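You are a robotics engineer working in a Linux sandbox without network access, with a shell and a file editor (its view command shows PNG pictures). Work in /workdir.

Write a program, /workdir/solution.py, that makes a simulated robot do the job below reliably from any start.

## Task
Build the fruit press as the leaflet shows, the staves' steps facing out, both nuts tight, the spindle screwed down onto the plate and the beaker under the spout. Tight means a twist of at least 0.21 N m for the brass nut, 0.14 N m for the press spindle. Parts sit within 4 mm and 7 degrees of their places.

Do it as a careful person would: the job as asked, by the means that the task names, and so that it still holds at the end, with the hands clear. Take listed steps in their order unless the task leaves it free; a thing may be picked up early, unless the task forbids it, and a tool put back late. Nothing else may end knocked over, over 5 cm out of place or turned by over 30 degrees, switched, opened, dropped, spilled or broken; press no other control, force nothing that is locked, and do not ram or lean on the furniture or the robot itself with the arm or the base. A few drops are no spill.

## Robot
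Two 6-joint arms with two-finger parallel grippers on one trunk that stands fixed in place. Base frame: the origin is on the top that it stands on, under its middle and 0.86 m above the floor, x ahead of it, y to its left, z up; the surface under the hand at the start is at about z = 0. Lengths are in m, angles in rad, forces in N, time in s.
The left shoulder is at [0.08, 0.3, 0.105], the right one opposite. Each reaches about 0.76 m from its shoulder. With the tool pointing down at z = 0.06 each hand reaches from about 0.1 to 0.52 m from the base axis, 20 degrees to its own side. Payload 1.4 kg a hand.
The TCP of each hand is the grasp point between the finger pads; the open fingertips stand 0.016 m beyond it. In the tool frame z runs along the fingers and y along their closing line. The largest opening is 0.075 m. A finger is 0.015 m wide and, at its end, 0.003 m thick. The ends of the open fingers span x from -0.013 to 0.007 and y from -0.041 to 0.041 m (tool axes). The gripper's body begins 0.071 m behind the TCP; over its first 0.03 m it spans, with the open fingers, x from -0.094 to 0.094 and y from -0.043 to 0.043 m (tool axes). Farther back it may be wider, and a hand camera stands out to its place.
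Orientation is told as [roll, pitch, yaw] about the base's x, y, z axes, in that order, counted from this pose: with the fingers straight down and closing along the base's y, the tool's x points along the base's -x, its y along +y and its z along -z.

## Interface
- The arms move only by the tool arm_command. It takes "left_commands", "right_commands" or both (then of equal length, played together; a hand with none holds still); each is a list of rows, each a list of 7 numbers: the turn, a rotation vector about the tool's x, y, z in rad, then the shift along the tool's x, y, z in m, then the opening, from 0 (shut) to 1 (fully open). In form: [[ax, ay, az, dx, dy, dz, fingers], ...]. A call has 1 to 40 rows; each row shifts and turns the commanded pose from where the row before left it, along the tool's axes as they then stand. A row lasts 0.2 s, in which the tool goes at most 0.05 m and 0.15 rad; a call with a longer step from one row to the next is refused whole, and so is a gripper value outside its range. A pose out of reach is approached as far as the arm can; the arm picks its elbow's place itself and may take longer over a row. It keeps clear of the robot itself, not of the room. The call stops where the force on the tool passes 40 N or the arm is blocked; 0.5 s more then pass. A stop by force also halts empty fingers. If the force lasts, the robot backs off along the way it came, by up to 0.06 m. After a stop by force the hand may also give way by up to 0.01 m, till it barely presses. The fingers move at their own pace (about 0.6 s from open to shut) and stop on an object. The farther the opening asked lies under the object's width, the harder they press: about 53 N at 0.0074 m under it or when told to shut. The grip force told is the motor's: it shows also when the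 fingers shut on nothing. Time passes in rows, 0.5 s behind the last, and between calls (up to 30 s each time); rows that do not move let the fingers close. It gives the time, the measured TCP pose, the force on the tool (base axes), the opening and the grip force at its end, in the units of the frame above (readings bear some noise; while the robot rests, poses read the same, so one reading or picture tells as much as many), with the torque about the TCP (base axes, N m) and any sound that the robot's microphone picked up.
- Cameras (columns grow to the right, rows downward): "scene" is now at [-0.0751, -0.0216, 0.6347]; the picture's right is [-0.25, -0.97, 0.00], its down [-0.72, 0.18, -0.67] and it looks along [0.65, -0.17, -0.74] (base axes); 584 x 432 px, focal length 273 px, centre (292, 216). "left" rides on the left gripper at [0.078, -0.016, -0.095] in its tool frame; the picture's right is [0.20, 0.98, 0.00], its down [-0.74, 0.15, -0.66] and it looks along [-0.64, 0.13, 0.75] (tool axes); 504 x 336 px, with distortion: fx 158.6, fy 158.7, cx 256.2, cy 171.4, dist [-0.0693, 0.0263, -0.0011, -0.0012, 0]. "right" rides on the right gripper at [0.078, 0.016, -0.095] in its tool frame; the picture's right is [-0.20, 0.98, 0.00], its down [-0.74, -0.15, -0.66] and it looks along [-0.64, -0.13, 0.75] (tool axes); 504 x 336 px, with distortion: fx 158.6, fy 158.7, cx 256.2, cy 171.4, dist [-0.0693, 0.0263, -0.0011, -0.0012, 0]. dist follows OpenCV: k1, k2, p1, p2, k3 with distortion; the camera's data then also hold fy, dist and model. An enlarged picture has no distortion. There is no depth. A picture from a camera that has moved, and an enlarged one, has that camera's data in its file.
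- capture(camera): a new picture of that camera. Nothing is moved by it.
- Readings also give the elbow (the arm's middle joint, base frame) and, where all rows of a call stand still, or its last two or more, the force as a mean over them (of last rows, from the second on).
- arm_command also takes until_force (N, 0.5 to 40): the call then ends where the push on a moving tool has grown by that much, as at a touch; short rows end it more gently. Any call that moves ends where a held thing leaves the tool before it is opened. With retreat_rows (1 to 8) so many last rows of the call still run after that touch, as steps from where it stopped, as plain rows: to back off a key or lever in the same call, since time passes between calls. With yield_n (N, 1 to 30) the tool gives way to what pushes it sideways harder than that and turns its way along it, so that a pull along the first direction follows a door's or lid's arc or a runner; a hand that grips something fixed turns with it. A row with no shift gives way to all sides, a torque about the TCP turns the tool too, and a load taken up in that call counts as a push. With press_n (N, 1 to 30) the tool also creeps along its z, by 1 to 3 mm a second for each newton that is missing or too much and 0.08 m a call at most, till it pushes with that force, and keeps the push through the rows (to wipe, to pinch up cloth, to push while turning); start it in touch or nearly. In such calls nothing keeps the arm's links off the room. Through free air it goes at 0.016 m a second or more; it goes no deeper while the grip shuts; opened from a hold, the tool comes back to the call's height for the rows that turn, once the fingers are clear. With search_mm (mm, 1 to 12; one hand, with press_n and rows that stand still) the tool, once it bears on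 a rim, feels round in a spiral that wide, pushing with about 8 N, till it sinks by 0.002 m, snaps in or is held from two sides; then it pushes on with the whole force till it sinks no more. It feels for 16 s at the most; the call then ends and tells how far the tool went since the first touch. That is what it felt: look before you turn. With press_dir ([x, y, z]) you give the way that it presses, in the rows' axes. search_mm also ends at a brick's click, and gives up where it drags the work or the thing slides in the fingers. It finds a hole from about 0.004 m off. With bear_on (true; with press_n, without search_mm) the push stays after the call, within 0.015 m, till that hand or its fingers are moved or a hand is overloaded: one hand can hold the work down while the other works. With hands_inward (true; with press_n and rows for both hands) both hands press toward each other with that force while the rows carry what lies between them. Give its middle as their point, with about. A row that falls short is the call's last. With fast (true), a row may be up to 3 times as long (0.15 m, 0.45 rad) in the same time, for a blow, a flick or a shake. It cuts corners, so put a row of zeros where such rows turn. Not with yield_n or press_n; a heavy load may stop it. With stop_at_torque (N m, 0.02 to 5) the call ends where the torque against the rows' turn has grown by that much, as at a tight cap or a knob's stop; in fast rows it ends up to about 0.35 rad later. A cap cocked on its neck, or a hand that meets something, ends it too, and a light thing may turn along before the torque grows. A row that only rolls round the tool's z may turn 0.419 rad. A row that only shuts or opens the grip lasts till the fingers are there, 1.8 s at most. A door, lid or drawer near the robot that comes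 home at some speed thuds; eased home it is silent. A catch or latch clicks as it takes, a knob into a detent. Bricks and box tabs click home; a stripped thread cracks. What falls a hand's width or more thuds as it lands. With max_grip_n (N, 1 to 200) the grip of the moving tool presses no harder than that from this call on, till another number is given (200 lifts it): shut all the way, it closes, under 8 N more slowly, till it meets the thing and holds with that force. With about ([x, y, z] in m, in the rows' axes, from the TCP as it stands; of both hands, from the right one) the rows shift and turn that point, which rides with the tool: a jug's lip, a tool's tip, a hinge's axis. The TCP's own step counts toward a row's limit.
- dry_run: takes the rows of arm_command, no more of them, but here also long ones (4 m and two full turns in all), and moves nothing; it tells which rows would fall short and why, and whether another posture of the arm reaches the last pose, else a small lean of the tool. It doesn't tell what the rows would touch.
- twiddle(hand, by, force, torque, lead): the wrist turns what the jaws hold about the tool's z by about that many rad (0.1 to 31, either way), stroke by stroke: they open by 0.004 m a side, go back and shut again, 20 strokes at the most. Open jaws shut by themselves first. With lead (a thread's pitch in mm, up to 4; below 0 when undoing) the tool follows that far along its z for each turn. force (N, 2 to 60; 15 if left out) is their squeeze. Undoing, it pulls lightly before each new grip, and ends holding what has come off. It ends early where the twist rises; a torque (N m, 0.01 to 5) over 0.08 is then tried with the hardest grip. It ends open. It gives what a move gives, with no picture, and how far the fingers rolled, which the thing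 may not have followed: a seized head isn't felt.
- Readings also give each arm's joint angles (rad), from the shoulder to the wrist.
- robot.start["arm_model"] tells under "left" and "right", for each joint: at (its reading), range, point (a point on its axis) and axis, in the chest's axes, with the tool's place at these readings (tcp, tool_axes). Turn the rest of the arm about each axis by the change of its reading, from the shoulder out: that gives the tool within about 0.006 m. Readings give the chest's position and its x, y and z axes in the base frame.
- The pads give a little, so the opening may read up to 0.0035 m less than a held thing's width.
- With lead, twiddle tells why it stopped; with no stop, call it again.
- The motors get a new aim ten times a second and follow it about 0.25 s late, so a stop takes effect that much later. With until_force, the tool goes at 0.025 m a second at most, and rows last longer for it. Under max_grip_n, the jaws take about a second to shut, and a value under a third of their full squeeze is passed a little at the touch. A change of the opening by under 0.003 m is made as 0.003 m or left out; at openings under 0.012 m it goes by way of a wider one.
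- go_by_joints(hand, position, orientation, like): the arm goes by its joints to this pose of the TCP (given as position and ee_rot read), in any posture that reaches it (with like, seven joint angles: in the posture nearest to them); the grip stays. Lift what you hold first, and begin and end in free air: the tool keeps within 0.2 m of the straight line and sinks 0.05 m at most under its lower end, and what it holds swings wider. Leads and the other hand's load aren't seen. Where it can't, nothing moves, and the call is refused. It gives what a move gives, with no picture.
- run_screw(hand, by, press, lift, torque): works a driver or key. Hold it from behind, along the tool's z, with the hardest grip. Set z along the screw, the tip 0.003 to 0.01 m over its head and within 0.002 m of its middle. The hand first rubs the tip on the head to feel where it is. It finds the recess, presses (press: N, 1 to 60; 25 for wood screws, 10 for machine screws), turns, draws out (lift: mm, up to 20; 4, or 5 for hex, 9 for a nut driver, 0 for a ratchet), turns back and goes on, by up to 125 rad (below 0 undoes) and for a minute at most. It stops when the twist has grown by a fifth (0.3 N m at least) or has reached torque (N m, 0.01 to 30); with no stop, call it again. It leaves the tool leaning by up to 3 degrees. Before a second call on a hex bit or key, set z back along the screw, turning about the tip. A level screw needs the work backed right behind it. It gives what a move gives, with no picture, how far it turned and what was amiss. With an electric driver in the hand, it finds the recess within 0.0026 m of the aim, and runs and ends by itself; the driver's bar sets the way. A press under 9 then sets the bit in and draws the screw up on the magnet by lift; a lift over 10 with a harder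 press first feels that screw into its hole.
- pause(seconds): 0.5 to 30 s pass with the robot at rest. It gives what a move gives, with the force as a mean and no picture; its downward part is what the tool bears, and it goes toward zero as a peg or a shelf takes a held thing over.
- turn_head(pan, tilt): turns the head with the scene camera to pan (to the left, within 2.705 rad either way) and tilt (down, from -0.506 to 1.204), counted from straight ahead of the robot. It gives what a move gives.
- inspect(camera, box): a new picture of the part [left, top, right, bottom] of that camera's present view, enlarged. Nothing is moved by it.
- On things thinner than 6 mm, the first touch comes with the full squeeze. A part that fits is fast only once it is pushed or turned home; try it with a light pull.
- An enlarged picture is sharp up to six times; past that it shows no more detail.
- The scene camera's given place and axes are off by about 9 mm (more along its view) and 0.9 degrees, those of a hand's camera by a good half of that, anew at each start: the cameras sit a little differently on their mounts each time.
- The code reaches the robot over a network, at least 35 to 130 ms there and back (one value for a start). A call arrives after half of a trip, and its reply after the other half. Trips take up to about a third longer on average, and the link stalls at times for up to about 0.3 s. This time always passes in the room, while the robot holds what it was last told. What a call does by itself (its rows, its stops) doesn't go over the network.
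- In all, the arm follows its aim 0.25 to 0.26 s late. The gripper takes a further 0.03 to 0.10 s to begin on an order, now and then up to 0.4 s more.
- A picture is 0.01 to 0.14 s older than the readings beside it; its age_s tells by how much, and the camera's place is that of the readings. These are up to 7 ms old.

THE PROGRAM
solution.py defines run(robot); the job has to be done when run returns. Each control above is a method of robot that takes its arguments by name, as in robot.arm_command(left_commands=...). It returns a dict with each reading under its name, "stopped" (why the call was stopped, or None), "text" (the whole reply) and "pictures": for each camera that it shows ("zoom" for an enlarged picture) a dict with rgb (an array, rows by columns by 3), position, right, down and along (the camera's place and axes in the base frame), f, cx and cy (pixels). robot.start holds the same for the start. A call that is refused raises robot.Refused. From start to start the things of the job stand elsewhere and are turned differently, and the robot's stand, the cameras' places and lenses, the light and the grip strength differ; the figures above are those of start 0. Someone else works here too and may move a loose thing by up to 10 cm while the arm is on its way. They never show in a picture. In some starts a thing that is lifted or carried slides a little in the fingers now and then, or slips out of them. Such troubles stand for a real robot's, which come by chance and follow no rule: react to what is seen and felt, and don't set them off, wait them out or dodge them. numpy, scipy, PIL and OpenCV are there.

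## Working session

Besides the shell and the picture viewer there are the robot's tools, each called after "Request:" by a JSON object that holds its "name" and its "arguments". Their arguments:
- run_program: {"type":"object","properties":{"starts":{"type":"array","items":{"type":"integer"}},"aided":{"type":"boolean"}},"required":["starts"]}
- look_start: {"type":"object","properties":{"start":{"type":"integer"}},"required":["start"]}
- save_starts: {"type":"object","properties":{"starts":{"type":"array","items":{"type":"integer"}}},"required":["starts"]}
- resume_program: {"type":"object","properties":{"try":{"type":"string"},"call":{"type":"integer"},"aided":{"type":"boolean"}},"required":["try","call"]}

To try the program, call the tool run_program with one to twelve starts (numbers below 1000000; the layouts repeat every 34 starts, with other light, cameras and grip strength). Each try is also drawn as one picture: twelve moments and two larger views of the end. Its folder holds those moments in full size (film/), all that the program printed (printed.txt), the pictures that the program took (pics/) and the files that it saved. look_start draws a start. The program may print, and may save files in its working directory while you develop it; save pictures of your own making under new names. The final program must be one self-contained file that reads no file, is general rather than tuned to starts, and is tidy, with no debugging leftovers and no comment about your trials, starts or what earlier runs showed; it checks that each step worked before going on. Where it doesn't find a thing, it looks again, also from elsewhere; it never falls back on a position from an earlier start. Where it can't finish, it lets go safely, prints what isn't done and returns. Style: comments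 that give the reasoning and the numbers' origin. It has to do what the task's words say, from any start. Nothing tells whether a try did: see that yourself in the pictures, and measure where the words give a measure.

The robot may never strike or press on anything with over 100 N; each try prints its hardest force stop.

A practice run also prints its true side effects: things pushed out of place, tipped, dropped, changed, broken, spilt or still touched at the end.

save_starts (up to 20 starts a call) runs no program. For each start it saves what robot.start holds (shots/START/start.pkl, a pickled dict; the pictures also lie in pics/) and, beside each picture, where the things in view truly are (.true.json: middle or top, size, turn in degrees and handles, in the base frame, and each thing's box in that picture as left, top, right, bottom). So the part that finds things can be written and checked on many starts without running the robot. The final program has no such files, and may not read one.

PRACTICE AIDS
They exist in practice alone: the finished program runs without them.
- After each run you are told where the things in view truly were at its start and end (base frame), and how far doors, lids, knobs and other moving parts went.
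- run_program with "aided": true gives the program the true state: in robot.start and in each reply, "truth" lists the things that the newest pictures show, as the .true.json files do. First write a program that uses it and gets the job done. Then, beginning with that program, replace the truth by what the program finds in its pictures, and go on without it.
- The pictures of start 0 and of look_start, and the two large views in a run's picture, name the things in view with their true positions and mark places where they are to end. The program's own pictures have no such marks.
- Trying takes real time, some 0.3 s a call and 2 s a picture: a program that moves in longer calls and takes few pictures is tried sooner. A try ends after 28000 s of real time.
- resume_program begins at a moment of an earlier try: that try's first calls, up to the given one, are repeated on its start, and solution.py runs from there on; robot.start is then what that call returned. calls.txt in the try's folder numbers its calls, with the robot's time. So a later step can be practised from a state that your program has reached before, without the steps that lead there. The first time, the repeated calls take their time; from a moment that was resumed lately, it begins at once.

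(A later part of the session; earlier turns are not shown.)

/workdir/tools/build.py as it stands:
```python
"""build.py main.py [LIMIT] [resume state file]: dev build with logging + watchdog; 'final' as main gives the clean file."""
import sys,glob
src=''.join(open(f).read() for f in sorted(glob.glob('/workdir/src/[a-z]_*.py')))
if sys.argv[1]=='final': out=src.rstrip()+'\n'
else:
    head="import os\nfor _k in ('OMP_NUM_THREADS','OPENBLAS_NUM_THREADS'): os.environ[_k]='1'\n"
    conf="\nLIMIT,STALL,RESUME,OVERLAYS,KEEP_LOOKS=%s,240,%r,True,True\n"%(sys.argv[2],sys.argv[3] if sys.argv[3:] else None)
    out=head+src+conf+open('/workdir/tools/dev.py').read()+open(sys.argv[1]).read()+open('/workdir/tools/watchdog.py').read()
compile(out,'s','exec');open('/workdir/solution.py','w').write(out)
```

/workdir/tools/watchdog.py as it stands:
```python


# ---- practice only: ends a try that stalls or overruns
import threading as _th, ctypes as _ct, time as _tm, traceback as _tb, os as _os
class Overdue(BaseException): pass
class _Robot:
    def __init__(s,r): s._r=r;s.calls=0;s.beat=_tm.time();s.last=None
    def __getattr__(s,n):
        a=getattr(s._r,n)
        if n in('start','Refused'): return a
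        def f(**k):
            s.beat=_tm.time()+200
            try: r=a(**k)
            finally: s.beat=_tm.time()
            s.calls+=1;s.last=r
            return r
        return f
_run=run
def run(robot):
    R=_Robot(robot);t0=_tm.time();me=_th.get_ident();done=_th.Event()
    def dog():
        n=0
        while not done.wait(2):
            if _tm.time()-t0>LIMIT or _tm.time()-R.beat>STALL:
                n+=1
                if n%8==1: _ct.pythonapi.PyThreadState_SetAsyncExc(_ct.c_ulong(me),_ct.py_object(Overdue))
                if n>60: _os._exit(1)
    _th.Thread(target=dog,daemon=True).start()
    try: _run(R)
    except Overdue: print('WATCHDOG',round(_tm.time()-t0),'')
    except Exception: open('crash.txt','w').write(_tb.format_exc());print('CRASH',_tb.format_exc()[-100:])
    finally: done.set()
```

Request:
{"name": "run_program", "arguments": {"starts": [1,4,6,10,11,12]}}

```text
start 1: the program ran to its end; ended at 891 s after 602 calls; force stops 0; side effects: none; picture: runs/012_start1/film.png
truly, at the start (base frame, m): press stand middle [0.312, 0.12, 0.11], turned -101.0 degrees; oak stave middle [0.461, 0.476, 0.052], turned -100.0 degrees; oak stave middle [0.453, 0.424, 0.052], turned -100.0 degrees; oak stave middle [0.444, 0.373, 0.052], turned -100.0 degrees; oak stave middle [0.436, 0.322, 0.052], turned -100.0 degrees; oak stave middle [0.427, 0.27, 0.052], turned -100.0 degrees; oak stave middle [0.527, 0.465, 0.052], turned -100.0 degrees; oak stave middle [0.519, 0.413, 0.052], turned -100.0 degrees; oak stave middle [0.51, 0.362, 0.052], turned -100.0 degrees; oak stave middle [0.502, 0.311, 0.052], turned -100.0 degrees; oak stave middle [0.493, 0.259, 0.052], turned -100.0 degrees; steel hoop middle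 [0.339, 0.431, 0.027], turned -100.0 degrees; mash sieve middle [0.338, -0.08, 0.053], turned -100.0 degrees; press plate middle [0.19, -0.058, 0.029], turned 134.0 degrees; press beam middle [0.42, -0.175, 0.034], turned -100.0 degrees; juice beaker middle [0.246, 0.306, 0.034], turned -88.0 degrees
truly, at the end (base frame, m): press stand middle [0.312, 0.119, 0.11], turned -101.0 degrees; oak stave middle [0.461, 0.476, 0.052], turned -100.0 degrees; oak stave middle [0.453, 0.424, 0.052], turned -100.0 degrees; oak stave middle [0.444, 0.373, 0.052], turned -100.0 degrees; oak stave middle [0.436, 0.322, 0.052], turned -100.0 degrees; oak stave middle [0.427, 0.27, 0.052], turned -100.0 degrees; oak stave middle [0.527, 0.465, 0.052], turned -100.0 degrees; oak stave middle [0.519, 0.413, 0.052], turned -100.0 degrees; oak stave middle [0.51, 0.362, 0.052], turned -100.0 degrees; oak stave middle [0.502, 0.311, 0.052], turned -100.0 degrees; oak stave middle [0.493, 0.259, 0.052], turned -100.0 degrees; steel hoop middle [0.339, 0.431, 0.027], turned -100.0 degrees; mash sieve middle [0.352, 0.11, 0.132], turned -34.0 degrees; press plate middle [0.353, 0.11, 0.17], turned -136.0 degrees; press beam middle [0.354, 0.112, 0.203], turned -101.0 degrees; juice beaker middle [0.246, 0.306, 0.034], turned -88.0 degrees
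sie 51s P...; pla 42s P...; bea 85s P.....; nut 443s P......!!; spi 443s P...........!;

start 4: the program ran to its end; ended at 887 s after 567 calls; force stops 0; side effects: none; picture: runs/012_start4/film.png
truly, at the start (base frame, m): press stand middle [0.337, 0.016, 0.11], turned -80.0 degrees; oak stave middle [0.308, 0.4, 0.052], turned -79.0 degrees; oak stave middle [0.318, 0.349, 0.052], turned -79.0 degrees; oak stave middle [0.328, 0.298, 0.052], turned -79.0 degrees; oak stave middle [0.338, 0.247, 0.052], turned -79.0 degrees; oak stave middle [0.348, 0.196, 0.052], turned -79.0 degrees; oak stave middle [0.373, 0.413, 0.052], turned -79.0 degrees; oak stave middle [0.383, 0.362, 0.052], turned -79.0 degrees; oak stave middle [0.394, 0.311, 0.052], turned -79.0 degrees; oak stave middle [0.404, 0.26, 0.052], turned -79.0 degrees; oak stave middle [0.414, 0.209, 0.052], turned -79.0 degrees; steel hoop middle [0.209, 0.315, 0.027], turned -79.0 degrees; mash sieve middle [0.407, -0.176, 0.053], turned 107.0 degrees; press plate middle [0.308, -0.22, 0.029], turned 3.0 degrees; press beam middle [0.501, -0.223, 0.034], turned -79.0 degrees; juice beaker middle [0.192, 0.177, 0.034], turned -81.0 degrees
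truly, at the end (base frame, m): press stand middle [0.337, 0.016, 0.11], turned -80.0 degrees; oak stave middle [0.308, 0.4, 0.052], turned -79.0 degrees; oak stave middle [0.318, 0.349, 0.052], turned -79.0 degrees; oak stave middle [0.328, 0.298, 0.052], turned -79.0 degrees; oak stave middle [0.338, 0.247, 0.052], turned -79.0 degrees; oak stave middle [0.348, 0.196, 0.052], turned -79.0 degrees; oak stave middle [0.373, 0.413, 0.052], turned -79.0 degrees; oak stave middle [0.383, 0.362, 0.052], turned -79.0 degrees; oak stave middle [0.394, 0.311, 0.052], turned -79.0 degrees; oak stave middle [0.404, 0.26, 0.052], turned -79.0 degrees; oak stave middle [0.414, 0.209, 0.052], turned -79.0 degrees; steel hoop middle [0.209, 0.315, 0.027], turned -79.0 degrees; mash sieve middle [0.378, 0.023, 0.132], turned 94.0 degrees; press plate middle [0.378, 0.022, 0.17], turned 0.0 degrees; press beam middle [0.38, 0.024, 0.203], turned -80.0 degrees; juice beaker middle [0.192, 0.177, 0.034], turned -81.0 degrees
sie 44s P...; pla 47s P...; bea 64s P.....; nut 377s P......!; spi 510s PDP....!..!;

start 6: the program ran to its end; ended at 1049 s after 742 calls; force stops 0; side effects: none; picture: runs/012_start6/film.png
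truly, at the start (base frame, m): press stand middle [0.354, 0.116, 0.11], turned -100.0 degrees; oak stave middle [0.467, 0.477, 0.052], turned -100.0 degrees; oak stave middle [0.457, 0.426, 0.052], turned -100.0 degrees; oak stave middle [0.448, 0.375, 0.052], turned -100.0 degrees; oak stave middle [0.438, 0.324, 0.052], turned -100.0 degrees; oak stave middle [0.429, 0.273, 0.052], turned -100.0 degrees; oak stave middle [0.533, 0.465, 0.052], turned -100.0 degrees; oak stave middle [0.523, 0.414, 0.052], turned -100.0 degrees; oak stave middle [0.514, 0.363, 0.052], turned -100.0 degrees; oak stave middle [0.504, 0.311, 0.052], turned -100.0 degrees; oak stave middle [0.495, 0.26, 0.052], turned -100.0 degrees; steel hoop middle [0.344, 0.435, 0.027], turned -100.0 degrees; mash sieve middle [0.339, -0.096, 0.053], turned 26.0 degrees; press plate middle [0.206, -0.078, 0.029], turned -42.0 degrees; press beam middle [0.415, -0.172, 0.034], turned -100.0 degrees; juice beaker middle [0.261, 0.295, 0.034], turned 152.0 degrees
truly, at the end (base frame, m): press stand middle [0.327, 0.127, 0.11], turned -98.0 degrees; oak stave middle [0.467, 0.477, 0.052], turned -100.0 degrees; oak stave middle [0.457, 0.426, 0.052], turned -100.0 degrees; oak stave middle [0.448, 0.375, 0.052], turned -100.0 degrees; oak stave middle [0.438, 0.324, 0.052], turned -100.0 degrees; oak stave middle [0.429, 0.273, 0.052], turned -100.0 degrees; oak stave middle [0.533, 0.465, 0.052], turned -100.0 degrees; oak stave middle [0.523, 0.414, 0.052], turned -100.0 degrees; oak stave middle [0.514, 0.363, 0.052], turned -100.0 degrees; oak stave middle [0.504, 0.312, 0.052], turned -100.0 degrees; oak stave middle [0.495, 0.26, 0.052], turned -100.0 degrees; steel hoop middle [0.344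, 0.435, 0.027], turned -100.0 degrees; mash sieve middle [0.367, 0.12, 0.132], turned 74.0 degrees; press plate middle [0.367, 0.12, 0.17], turned 60.0 degrees; press beam middle [0.369, 0.122, 0.203], turned -98.0 degrees; juice beaker middle [0.261, 0.295, 0.034], turned 152.0 degrees
sie 107s P...F; pla 46s P...; bea 59s P.....; nut 461s P......!; spi 588s P!FP......!P.!F;

start 10: the program ran to its end; ended at 1164 s after 1073 calls; force stops 0; side effects: none; picture: runs/012_start10/film.png
truly, at the start (base frame, m): press stand middle [0.308, 0.009, 0.11], turned -80.0 degrees; oak stave middle [0.319, 0.392, 0.052], turned -81.0 degrees; oak stave middle [0.328, 0.341, 0.052], turned -81.0 degrees; oak stave middle [0.336, 0.29, 0.052], turned -81.0 degrees; oak stave middle [0.345, 0.239, 0.052], turned -81.0 degrees; oak stave middle [0.353, 0.187, 0.052], turned -81.0 degrees; oak stave middle [0.386, 0.403, 0.052], turned -81.0 degrees; oak stave middle [0.394, 0.352, 0.052], turned -81.0 degrees; oak stave middle [0.402, 0.301, 0.052], turned -81.0 degrees; oak stave middle [0.411, 0.249, 0.052], turned -81.0 degrees; oak stave middle [0.419, 0.198, 0.052], turned -81.0 degrees; steel hoop middle [0.218, 0.311, 0.027], turned -81.0 degrees; mash sieve middle [0.4, -0.215, 0.053], turned -70.0 degrees; press plate middle [0.252, -0.192, 0.029], turned -163.0 degrees; press beam middle [0.488, -0.244, 0.034], turned -81.0 degrees; juice beaker middle [0.188, 0.171, 0.034], turned 139.0 degrees
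truly, at the end (base frame, m): press stand middle [0.331, -0.027, 0.11], turned -85.0 degrees; oak stave middle [0.319, 0.392, 0.052], turned -81.0 degrees; oak stave middle [0.328, 0.341, 0.052], turned -81.0 degrees; oak stave middle [0.336, 0.29, 0.052], turned -81.0 degrees; oak stave middle [0.345, 0.239, 0.052], turned -81.0 degrees; oak stave middle [0.353, 0.187, 0.052], turned -81.0 degrees; oak stave middle [0.386, 0.403, 0.052], turned -81.0 degrees; oak stave middle [0.394, 0.352, 0.052], turned -81.0 degrees; oak stave middle [0.402, 0.301, 0.052], turned -81.0 degrees; oak stave middle [0.411, 0.249, 0.052], turned -81.0 degrees; oak stave middle [0.419, 0.198, 0.052], turned -81.0 degrees; steel hoop middle [0.218, 0.311, 0.027], turned -81.0 degrees; mash sieve middle [0.372, -0.022, 0.132], turned -72.0 degrees; press plate middle [0.371, -0.021, 0.17], turned -175.0 degrees; press beam middle [0.373, -0.023, 0.203], turned -85.0 degrees; juice beaker middle [0.188, 0.171, 0.034], turned 139.0 degrees
sie 44s P...; pla 39s P...; bea 56s P.....; nut 357s P!P!FP......!; WATCHDOG 1600

start 11: the program ran to its end; ended at 290 s after 281 calls; force stops 0; side effects: none; picture: runs/012_start11/film.png
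truly, at the start (base frame, m): press stand middle [0.338, 0.159, 0.11], turned -103.0 degrees; oak stave middle [0.468, 0.515, 0.052], turned -103.0 degrees; oak stave middle [0.456, 0.464, 0.052], turned -103.0 degrees; oak stave middle [0.444, 0.414, 0.052], turned -103.0 degrees; oak stave middle [0.433, 0.363, 0.052], turned -103.0 degrees; oak stave middle [0.421, 0.312, 0.052], turned -103.0 degrees; oak stave middle [0.533, 0.5, 0.052], turned -103.0 degrees; oak stave middle [0.522, 0.449, 0.052], turned -103.0 degrees; oak stave middle [0.51, 0.398, 0.052], turned -103.0 degrees; oak stave middle [0.498, 0.348, 0.052], turned -103.0 degrees; oak stave middle [0.486, 0.297, 0.052], turned -103.0 degrees; steel hoop middle [0.344, 0.478, 0.027], turned -103.0 degrees; mash sieve middle [0.278, -0.075, 0.053], turned -56.0 degrees; press plate middle [0.124, -0.005, 0.024], turned -91.0 degrees; press beam middle [0.386, -0.131, 0.034], turned -103.0 degrees; juice beaker middle [0.218, 0.415, 0.022], turned 109.0 degrees
truly, at the end (base frame, m): press stand middle [0.338, 0.159, 0.11], turned -103.0 degrees; oak stave middle [0.468, 0.515, 0.052], turned -103.0 degrees; oak stave middle [0.456, 0.464, 0.052], turned -103.0 degrees; oak stave middle [0.444, 0.414, 0.052], turned -103.0 degrees; oak stave middle [0.433, 0.363, 0.052], turned -103.0 degrees; oak stave middle [0.421, 0.312, 0.052], turned -103.0 degrees; oak stave middle [0.533, 0.5, 0.052], turned -103.0 degrees; oak stave middle [0.522, 0.449, 0.052], turned -103.0 degrees; oak stave middle [0.51, 0.398, 0.052], turned -103.0 degrees; oak stave middle [0.498, 0.348, 0.052], turned -103.0 degrees; oak stave middle [0.486, 0.297, 0.052], turned -103.0 degrees; steel hoop middle [0.344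, 0.478, 0.027], turned -103.0 degrees; mash sieve middle [0.278, -0.075, 0.053], turned -56.0 degrees; press plate middle [0.124, -0.005, 0.024], turned -91.0 degrees; press beam middle [0.386, -0.131, 0.034], turned -103.0 degrees; juice beaker middle [0.218, 0.415, 0.022], turned 109.0 degrees
no grip takes the sieve to its place

start 12: the program ran to its end; ended at 1059 s after 826 calls; force stops 1, the hardest at 47 N; side effects: none; picture: runs/012_start12/film.png
truly, at the start (base frame, m): press stand middle [0.337, 0.137, 0.11], turned -98.0 degrees; oak stave middle [0.437, 0.5, 0.052], turned -99.0 degrees; oak stave middle [0.429, 0.448, 0.052], turned -99.0 degrees; oak stave middle [0.421, 0.397, 0.052], turned -99.0 degrees; oak stave middle [0.414, 0.345, 0.052], turned -99.0 degrees; oak stave middle [0.406, 0.294, 0.052], turned -99.0 degrees; oak stave middle [0.503, 0.49, 0.052], turned -99.0 degrees; oak stave middle [0.496, 0.438, 0.052], turned -99.0 degrees; oak stave middle [0.488, 0.387, 0.052], turned -99.0 degrees; oak stave middle [0.48, 0.335, 0.052], turned -99.0 degrees; oak stave middle [0.472, 0.284, 0.052], turned -99.0 degrees; steel hoop middle [0.316, 0.453, 0.027], turned -99.0 degrees; mash sieve middle [0.326, -0.055, 0.053], turned -98.0 degrees; press plate middle [0.132, 0.019, 0.017], turned 158.0 degrees; press beam middle [0.411, -0.148, 0.034], turned -98.0 degrees; juice beaker middle [0.173, 0.292, 0.022], turned 121.0 degrees
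truly, at the end (base frame, m): press stand middle [0.298, 0.044, 0.11], turned -105.0 degrees; oak stave middle [0.437, 0.5, 0.052], turned -99.0 degrees; oak stave middle [0.429, 0.448, 0.052], turned -99.0 degrees; oak stave middle [0.421, 0.397, 0.052], turned -99.0 degrees; oak stave middle [0.414, 0.346, 0.052], turned -99.0 degrees; oak stave middle [0.406, 0.294, 0.052], turned -99.0 degrees; oak stave middle [0.503, 0.49, 0.052], turned -99.0 degrees; oak stave middle [0.496, 0.438, 0.052], turned -99.0 degrees; oak stave middle [0.488, 0.387, 0.052], turned -99.0 degrees; oak stave middle [0.48, 0.335, 0.052], turned -99.0 degrees; oak stave middle [0.472, 0.284, 0.052], turned -99.0 degrees; steel hoop middle [0.316, 0.454, 0.027], turned -99.0 degrees; mash sieve middle [0.341, 0.033, 0.132], turned -34.0 degrees; press plate middle [0.342, 0.032, 0.17], turned -94.0 degrees; press beam middle [0.34, 0.033, 0.203], turned -105.0 degrees; juice beaker middle [0.171, 0.294, 0.022], turned 119.0 degrees
sie 52s P...; pla 39s P...; bea 82s P.....; nut 459s P......!; spi 702s P......!P.!D!D!F!F;
```

```bash
cd /workdir; tools/lg 012 4 0 9999 130 "FOUND|MARK|PLAN|RESTS|PULL|STROKE|TURN|TROUBLE|SEAT" | grep -v "MARK turn"; grep -h DRY runs/012_start*/log.txt | sed 's/.*DRY//; s/[0-9.]\+/N/g' | sort | uniq -c | sort -rn | cut -c1-330 | head -8
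```

```text
105 FOUND sieve True [-49.6 63.6 12. ] 0.14264960610329264
105 FOUND plate True [-154.6 39.7 12. ] 0.10495157253729304
105 FOUND beam True [33.7 -0.2 22. ] 6.502146373618258e-06
105 FOUND beaker True [-190.9 451.9 12.3] 0.1627820562181117
105 FOUND spindle True [-13.9 -84.4 16.2] 76.18023019953309
105 FOUND nut True [-182. -72.6 12.1] 2.8627190358315344
105 FOUND nut True [-256.5 -17.4 -2. ] 2.931708506041272
106 MARK calibrated
107 PLAN sieve 11 right score 0.93 home w 3 tilt 40 [ 28.2 -28.2 76. ]
119 PLAN sieve 11 right score 0.94 home w 4 tilt 40 [ 28.9 -26.5 73.9]
146 SEAT sieve [ 0.2 0. -29.9 -1.2 -0.4 -0.2]
147 MARK sieve
148 PLAN plate 12 right score 0.94 home w 22 tilt 40 [ 0. 0. 28.]
160 PLAN plate 12 right score 0.98 home w 23 tilt 40 [ 0.1 0.6 27.5]
183 SEAT plate [ 0.2 0.2 -14.9 -0.7 -0.7 -0.8]
184 MARK plate
185 PLAN beam 13 right score 0.36 home w 24 tilt 40 [ 0. 0. 26.5]
197 PLAN beam 13 right score 0.92 home w 23 tilt 41 [-0.1 0.2 27.3]
244 SEAT beam [ 0.6 -0.1 0.1 1. 0.8 -0.3]
245 MARK beam
246 PLAN nut 16 right score 0.90 home w 28 tilt 45 [ 0. 0. 12.]
257 PLAN nut 16 right score 0.94 home w 28 tilt 44 [ 0.2 -0.4 11.9]
263 MARK over nut
284 RESTS AT -0.15925404265496046
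289 PULL -2.630950636752505 0.8849401689733916
298 MARK started nut
298 STROKE right 130.0 70.0
390 TROUBLE the right arm was stopped: stopped in row 15 (right hand): the torque grew by the amount asked; the commanded pose is 
395 MARK down nut
397 SEAT nut [ 0.7 -3. 24.9 0.5 0.1 -0.3]
398 MARK nut
399 PLAN spindle 15 right score 0.21 spot [153. -58.1 5.9] w 50 tilt 30 [ 0. 0. 83.]
410 PLAN spindle 15 right score 0.76 spot [ 418.4 -221.2 16.2] w 47 tilt 29 [-0.7 -1.3 83.3]
426 PLAN spindle 15 right score 0.27 home w 50 tilt 80 [ 0. 0. 83.]
437 PLAN spindle 15 right score 0.32 home w 47 tilt 82 [ 0.6 1.1 82.9]
444 MARK over spindle
460 RESTS AT -9.156146161640482
461 TROUBLE the right arm was stopped: stopped in row 23 (right hand): the torque grew by the amount asked; the commanded pose is 
464 PULL -9.809443526179628 0.6544987092931831
470 MARK started spindle
470 STROKE left 119.99999999999999 70.0
562 TROUBLE the left arm was stopped: stopped in row 9 (left hand): the torque grew by the amount asked; the commanded pose is now
565 MARK down spindle
566 SEAT spindle [ 0.8 0.5 -61. 1.4 0.3 -1.7]
567 MARK spindle
    366  'every row is in reach'
      1  'right hand would fall short: row N (row N: joint N at its end (N is at the shoulder); short by N m and N rad; another posture of the arm reaches the last pose)'
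```

View /workdir/runs/012_start1/film.png

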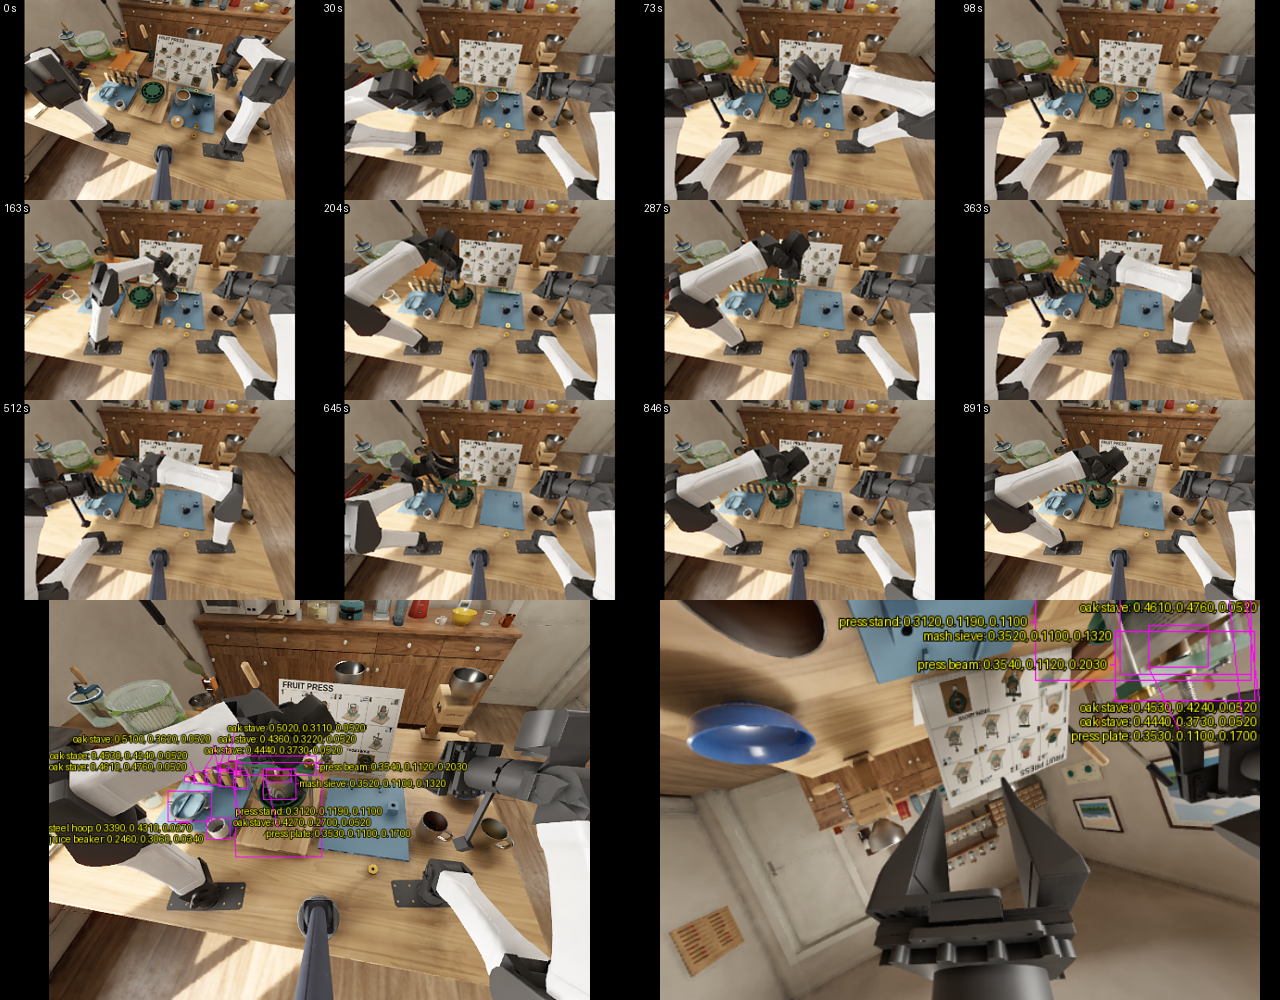

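```bash
cd /workdir && for k in 1 4 6 10 12; do echo "== $k"; grep -E "RESTS|PULL|STROKE|TURN" runs/012_start$k/log.txt | python -c "
import sys,re
for l in sys.stdin:
    w=l.replace('[',' ').replace(']',' ').split()
    if w[2]=='TURN':
        s='S'*('STOP' in w);w=[x for x in w if x!='STOP'];print('%s%.1f/%s'%(s and s+w[4]+':',float(w[6]),w[8].replace('0.','.')),end='(%s)'%','.join(w[-3:])*(abs(float(w[-1]))+abs(float(w[-2]))>1.5)+' ')
    else: print('\n'*(w[2]=='RESTS')+w[0],*[x[:5] for x in w[2:]],end=' | ')
"; echo; done
```

```text
== 1

294 RESTS AT -2.31 | 299 PULL -2.64 1.599 | 307 STROK right 125.0 59.99 | 6.8/.02 6.5/.06 6.0/.06 S91:5.7/.06 5.4/.06 4.9/.06 4.2/.05 4.0/.07 3.4/.06 2.8/.09 2.5/.03 2.2/.06 1.5/-.02 1.3/.06 0.9/.07 0.4/.06 0.1/.05 S114:-0.2/-.05 
447 RESTS AT -3.95 | 452 PULL -5.38 10.69 | 
468 RESTS AT -6.98 | 473 PULL -9.87 1.172 | 482 STROK left 115.0 70.0 | 16.1/.04 15.0/.08 13.7/.02 12.4/.02 11.1/.03 9.8/.02 8.4/.04 7.2/.04 5.8/.05 4.6/.04 3.2/.03 2.1/.07 1.1/.06 -0.2/.0 S113:-1.6/-.13 
== 4

284 RESTS AT -0.15 | 289 PULL -2.63 0.884 | 298 STROK right 130.0 70.0 | 6.5/.05 7.5/.07 6.8/.04 5.5/.05 5.2/.04 5.7/.04 4.0/.01 4.3/.02(-2.3,2.7,5.5) 6.0/.04(-2.6,4.7,1.4) 3.3/.02(5.,-7.5,-7.) 2.4/.03 1.7/.06 0.9/.03 0.5/.04 0.0/-.01 S87:-0.3/-.12 
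460 RESTS AT -9.15 | 464 PULL -9.80 0.654 | 470 STROK left 119.9 70.0 | 17.1/.02(-2.5,3.1,3.6) 15.3/.09 14.0/.01 12.7/.04 11.3/.03 10.1/.04 8.6/.09 7.2/.08 5.9/.05 4.7/.05 3.4/.04 1.9/.05 0.5/.05 -0.8/.02 S48:-1.7/-.1 
== 6

361 RESTS AT -2.28 | 366 PULL -2.76 1.108 | 375 STROK right 130.0 70.0 | 6.8/.09 7.2/.07 6.5/.04 5.3/.03 5.6/.07 5.5/.04 4.2/.04 4.3/.06 4.0/.04 2.3/.08 1.6/.06 1.5/.04 0.9/.07 1.3/.05 -1.3/.03 S69:-0.6/-.31 
566 RESTS AT -8.61 | 571 PULL -9.51 0.211 | 580 STROK left 115.0 70.0 | 15.9/.1 15.1/.02 13.9/-.01 12.2/.05 11.1/.06 10.0/.01 8.6/.02 7.4/.04 6.2/.03 4.5/.06 3.3/.07 2.1/.02 0.8/.05 -0.4/.04 S102:-1.5/-.22 
== 10

520 RESTS AT -0.03 | 525 PULL -2.66 0.743 | 533 STROK right 125.0 65.0 | 6.5/.01 6.0/.05 5.7/.01 5.2/.03 4.9/.03 4.4/.04 4.0/.03 3.5/-.01 2.4/.04(0.7,4.5,-1.9) 3.1/.07(-0.1,-4.7,1.6) 1.1/.04(3.,1.1,-9.4) 
905 RESTS AT -8.86 | 910 PULL -10.2 1.598 | 919 STROK left 115.0 70.0 | 16.4/.02 15.0/.08 13.9/.07 12.4/.04 11.3/.02 10.2/.04 8.6/.05 7.6/.08 6.2/.06 4.7/.02 3.7/.04 2.3/-.01 1.1/.05 -0.4/.06 S100:-1.3/-.19 
== 12

290 RESTS AT -2.07 | 295 PULL -2.42 1.191 | 303 STROK right 125.0 59.99 | 7.3/.05 6.7/.07 6.1/.03 5.5/.05 5.0/.02 4.5/.06 4.0/.07 3.8/.04 3.2/.04 2.9/.0 2.4/.05 1.9/.04 1.3/.03 0.9/.05 0.6/.0 -0.0/.07 S88:-0.3/-.29 
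455 RESTS AT -8.97 | 459 PULL -10.2 0.486 | 467 STROK left 115.0 70.0 | 15.6/.01(1.,-1.6,7.4) 15.0/.04 13.7/-.02 12.5/.04 11.4/.06 10.0/.06 8.7/.06 7.5/.04 6.2/.05 4.8/.07 3.6/.05 2.4/.03 1.0/.05 -0.1/.03 S104:-1.4/-.18 
```

```bash
cd /workdir && for k in 1 6 10 11 12; do echo "== $k"; tools/lg 012 $k 0 9999 150 "FOUND.*False|TROUBLE|PLAN (nut|spi)|MARK (cal|over|sta|down)" | grep -v "torque grew" | cut -c1-140; done
```

```text
== 1
102 MARK calibrated
253 PLAN nut 16 left score 0.52 home w 28 tilt 45 [-0. 0. 12.]
268 PLAN nut 16 left score 0.86 home w 29 tilt 45 [ 0. -0.2 9.8]
274 MARK over nut
307 MARK started nut
328 TROUBLE the right arm was stopped: stopped in row 15 (right hand): the held thing left the tool; the commanded pose is now the measured 
406 MARK down nut
410 PLAN spindle 15 left score 0.30 home w 50 tilt 100 [ 0. 0. 83.]
426 PLAN spindle 15 left score 0.64 home w 46 tilt 101 [ 0.3 -0.1 81.9]
431 MARK over spindle
482 MARK started spindle
600 MARK down spindle
== 6
149 MARK calibrated
325 PLAN nut 16 right score 0.48 home w 28 tilt 45 [ 0. 0. 12.]
337 PLAN nut 16 right score 0.86 home w 29 tilt 44 [-0.6 -0.1 11.7]
343 MARK over nut
375 MARK started nut
489 MARK down nut
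493 PLAN spindle 15 right score 0.86 home w 50 tilt 70 [ 0. 0. 83.]
504 PLAN spindle 15 right score 0.93 home w 47 tilt 71 [-0.9 0.5 82.8]
505 TROUBLE the right arm was stopped: stopped in row 3 (right hand): the held thing left the tool; the commanded pose is now the measured o
529 PLAN spindle 15 right score 0.72 home w 50 tilt 70 [ 0. 0. 83.]
539 PLAN spindle 15 right score 0.96 home w 46 tilt 71 [-1. 0.5 83.9]
545 MARK over spindle
580 MARK started spindle
691 MARK down spindle
692 PLAN spindle 15 left score 0.92 home w 50 tilt 60 [ 0. 0. 83.]
704 PLAN spindle 15 left score 0.85 home w 46 tilt 57 [ 1.8 1.2 83.2]
714 MARK over spindle
715 TROUBLE the left arm was stopped: stopped in row 3 (left hand): the held thing left the tool; the commanded pose is now the measured one
== 10
289 FOUND spindle False [-414.1 317.9 -0. ] 0.0
290 MARK calibrated
428 PLAN nut 16 right score 0.76 home w 28 tilt 50 [ 0. -0. 12.]
441 TROUBLE the fingers missed the nut
445 PLAN nut 16 right score 0.91 home w 28 tilt 50 [ 0. -0. 12.]
461 TROUBLE the fingers missed the nut
486 PLAN nut 16 right score 0.86 home w 28 tilt 45 [ 0. -0. 12.]
497 PLAN nut 16 right score 0.88 home w 28 tilt 44 [-1. 0.3 12.3]
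503 MARK over nut
533 MARK started nut
603 TROUBLE the right arm was stopped: out of reach
808 TROUBLE the spindle is nowhere to be seen
841 PLAN spindle 15 right score 0.11 spot [ 396.5 -234.9 17.9] w 50 tilt 60 [ 0. 0. 83.]
853 PLAN spindle 15 right score 0.93 spot [ 311.6 -180.7 17.9] w 47 tilt 60 [-0.4 -0.2 83.4]
871 PLAN spindle 15 right score 0.95 home w 50 tilt 60 [ 0. 0. 83.]
884 PLAN spindle 15 right score 0.96 home w 47 tilt 59 [-0.1 -0. 84. ]
890 MARK over spindle
919 MARK started spindle
1011 MARK down spindle
1013 PLAN spindle 15 right score 0.93 home w 50 tilt 60 [ 0. -0. 83.]
1029 PLAN spindle 15 right score 0.95 home w 46 tilt 59 [ 0.6 0.1 83.4]
1036 MARK over spindle
1044 TROUBLE the right arm is too short
1044 PLAN spindle 15 right score 0.45 spot [ 362.7 -306.3 16.2] w 46 tilt 36 [-0.5 0.2 84.1]
1046 TROUBLE the right arm was stopped: out of reach
1046 TROUBLE no grip takes the spindle to its place
1046 PLAN spindle 15 right score 0.44 spot [ 387.3 -296.9 17.9] w 46 tilt 36 [-0.5 0.2 84.1]
1048 TROUBLE the right arm was stopped: stopped in row 13 (right hand): the held thing left the tool; the commanded pose is now the measured
== 11
270 FOUND nut False [-224.4 -85. 13.2] 40.907518565789445
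271 MARK calibrated
272 TROUBLE no grip takes the sieve to its place
273 TROUBLE no grip takes the sieve to its place
274 TROUBLE no grip takes the sieve to its place
275 TROUBLE no grip takes the sieve to its place
276 TROUBLE no grip takes the sieve to its place
277 TROUBLE no grip takes the sieve to its place
278 TROUBLE no grip takes the sieve to its place
279 TROUBLE no grip takes the sieve to its place
280 TROUBLE no grip takes the sieve to its place
281 TROUBLE no grip takes the sieve to its place
== 12
103 MARK calibrated
254 PLAN nut 16 left score 0.63 home w 28 tilt 45 [-0. 0. 12.]
268 PLAN nut 16 left score 0.80 home w 28 tilt 44 [ 0.4 -0. 12.4]
275 MARK over nut
303 MARK started nut
417 MARK down nut
421 PLAN spindle 15 right score 0.75 home w 50 tilt 70 [ 0. 0. 83.]
433 PLAN spindle 15 right score 0.96 home w 46 tilt 70 [-0.8 0.4 81.7]
439 MARK over spindle
467 MARK started spindle
560 MARK down spindle
562 PLAN spindle 15 left score 0.91 home w 50 tilt 60 [ 0. 0. 83.]
574 PLAN spindle 15 left score 0.86 home w 46 tilt 57 [ 0.7 0.8 83.8]
583 TROUBLE the spindle is not where it should be
590 PLAN spindle 15 left score 0.60 spot [ 177. -189.6 16.2] w 46 tilt 47 [ 0.6 0.6 86.8]
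592 TROUBLE the left arm was stopped: stopped in row 20 (left hand): the force on the tool passed its limit at 47 N (the readings are from a
592 PLAN spindle 15 left score 0.46 spot [217.1 410.1 5.9] w 47 tilt 47 [ 0.6 0.6 86.8]
594 TROUBLE the left arm was stopped: stopped in row 14 (left hand): the held thing left the tool; the commanded pose is now the measured on
803 TROUBLE the spindle is nowhere to be seen
```

```bash
cd /workdir && wc -l src/*.py exp/m3.py tools/dev.py tools/build.py
```

```text
   189 src/a_kin.py
   187 src/b_shape.py
   269 src/c_models.py
   174 src/d_view.py
   331 src/e_world.py
   207 src/f_bench.py
   197 src/g_motion.py
   239 src/h_eyes.py
   137 src/i_plan.py
   133 src/j_hands.py
   151 src/k_job.py
    50 src/kin0.py
    94 exp/m3.py
   117 tools/dev.py
     9 tools/build.py
  2484 total
```

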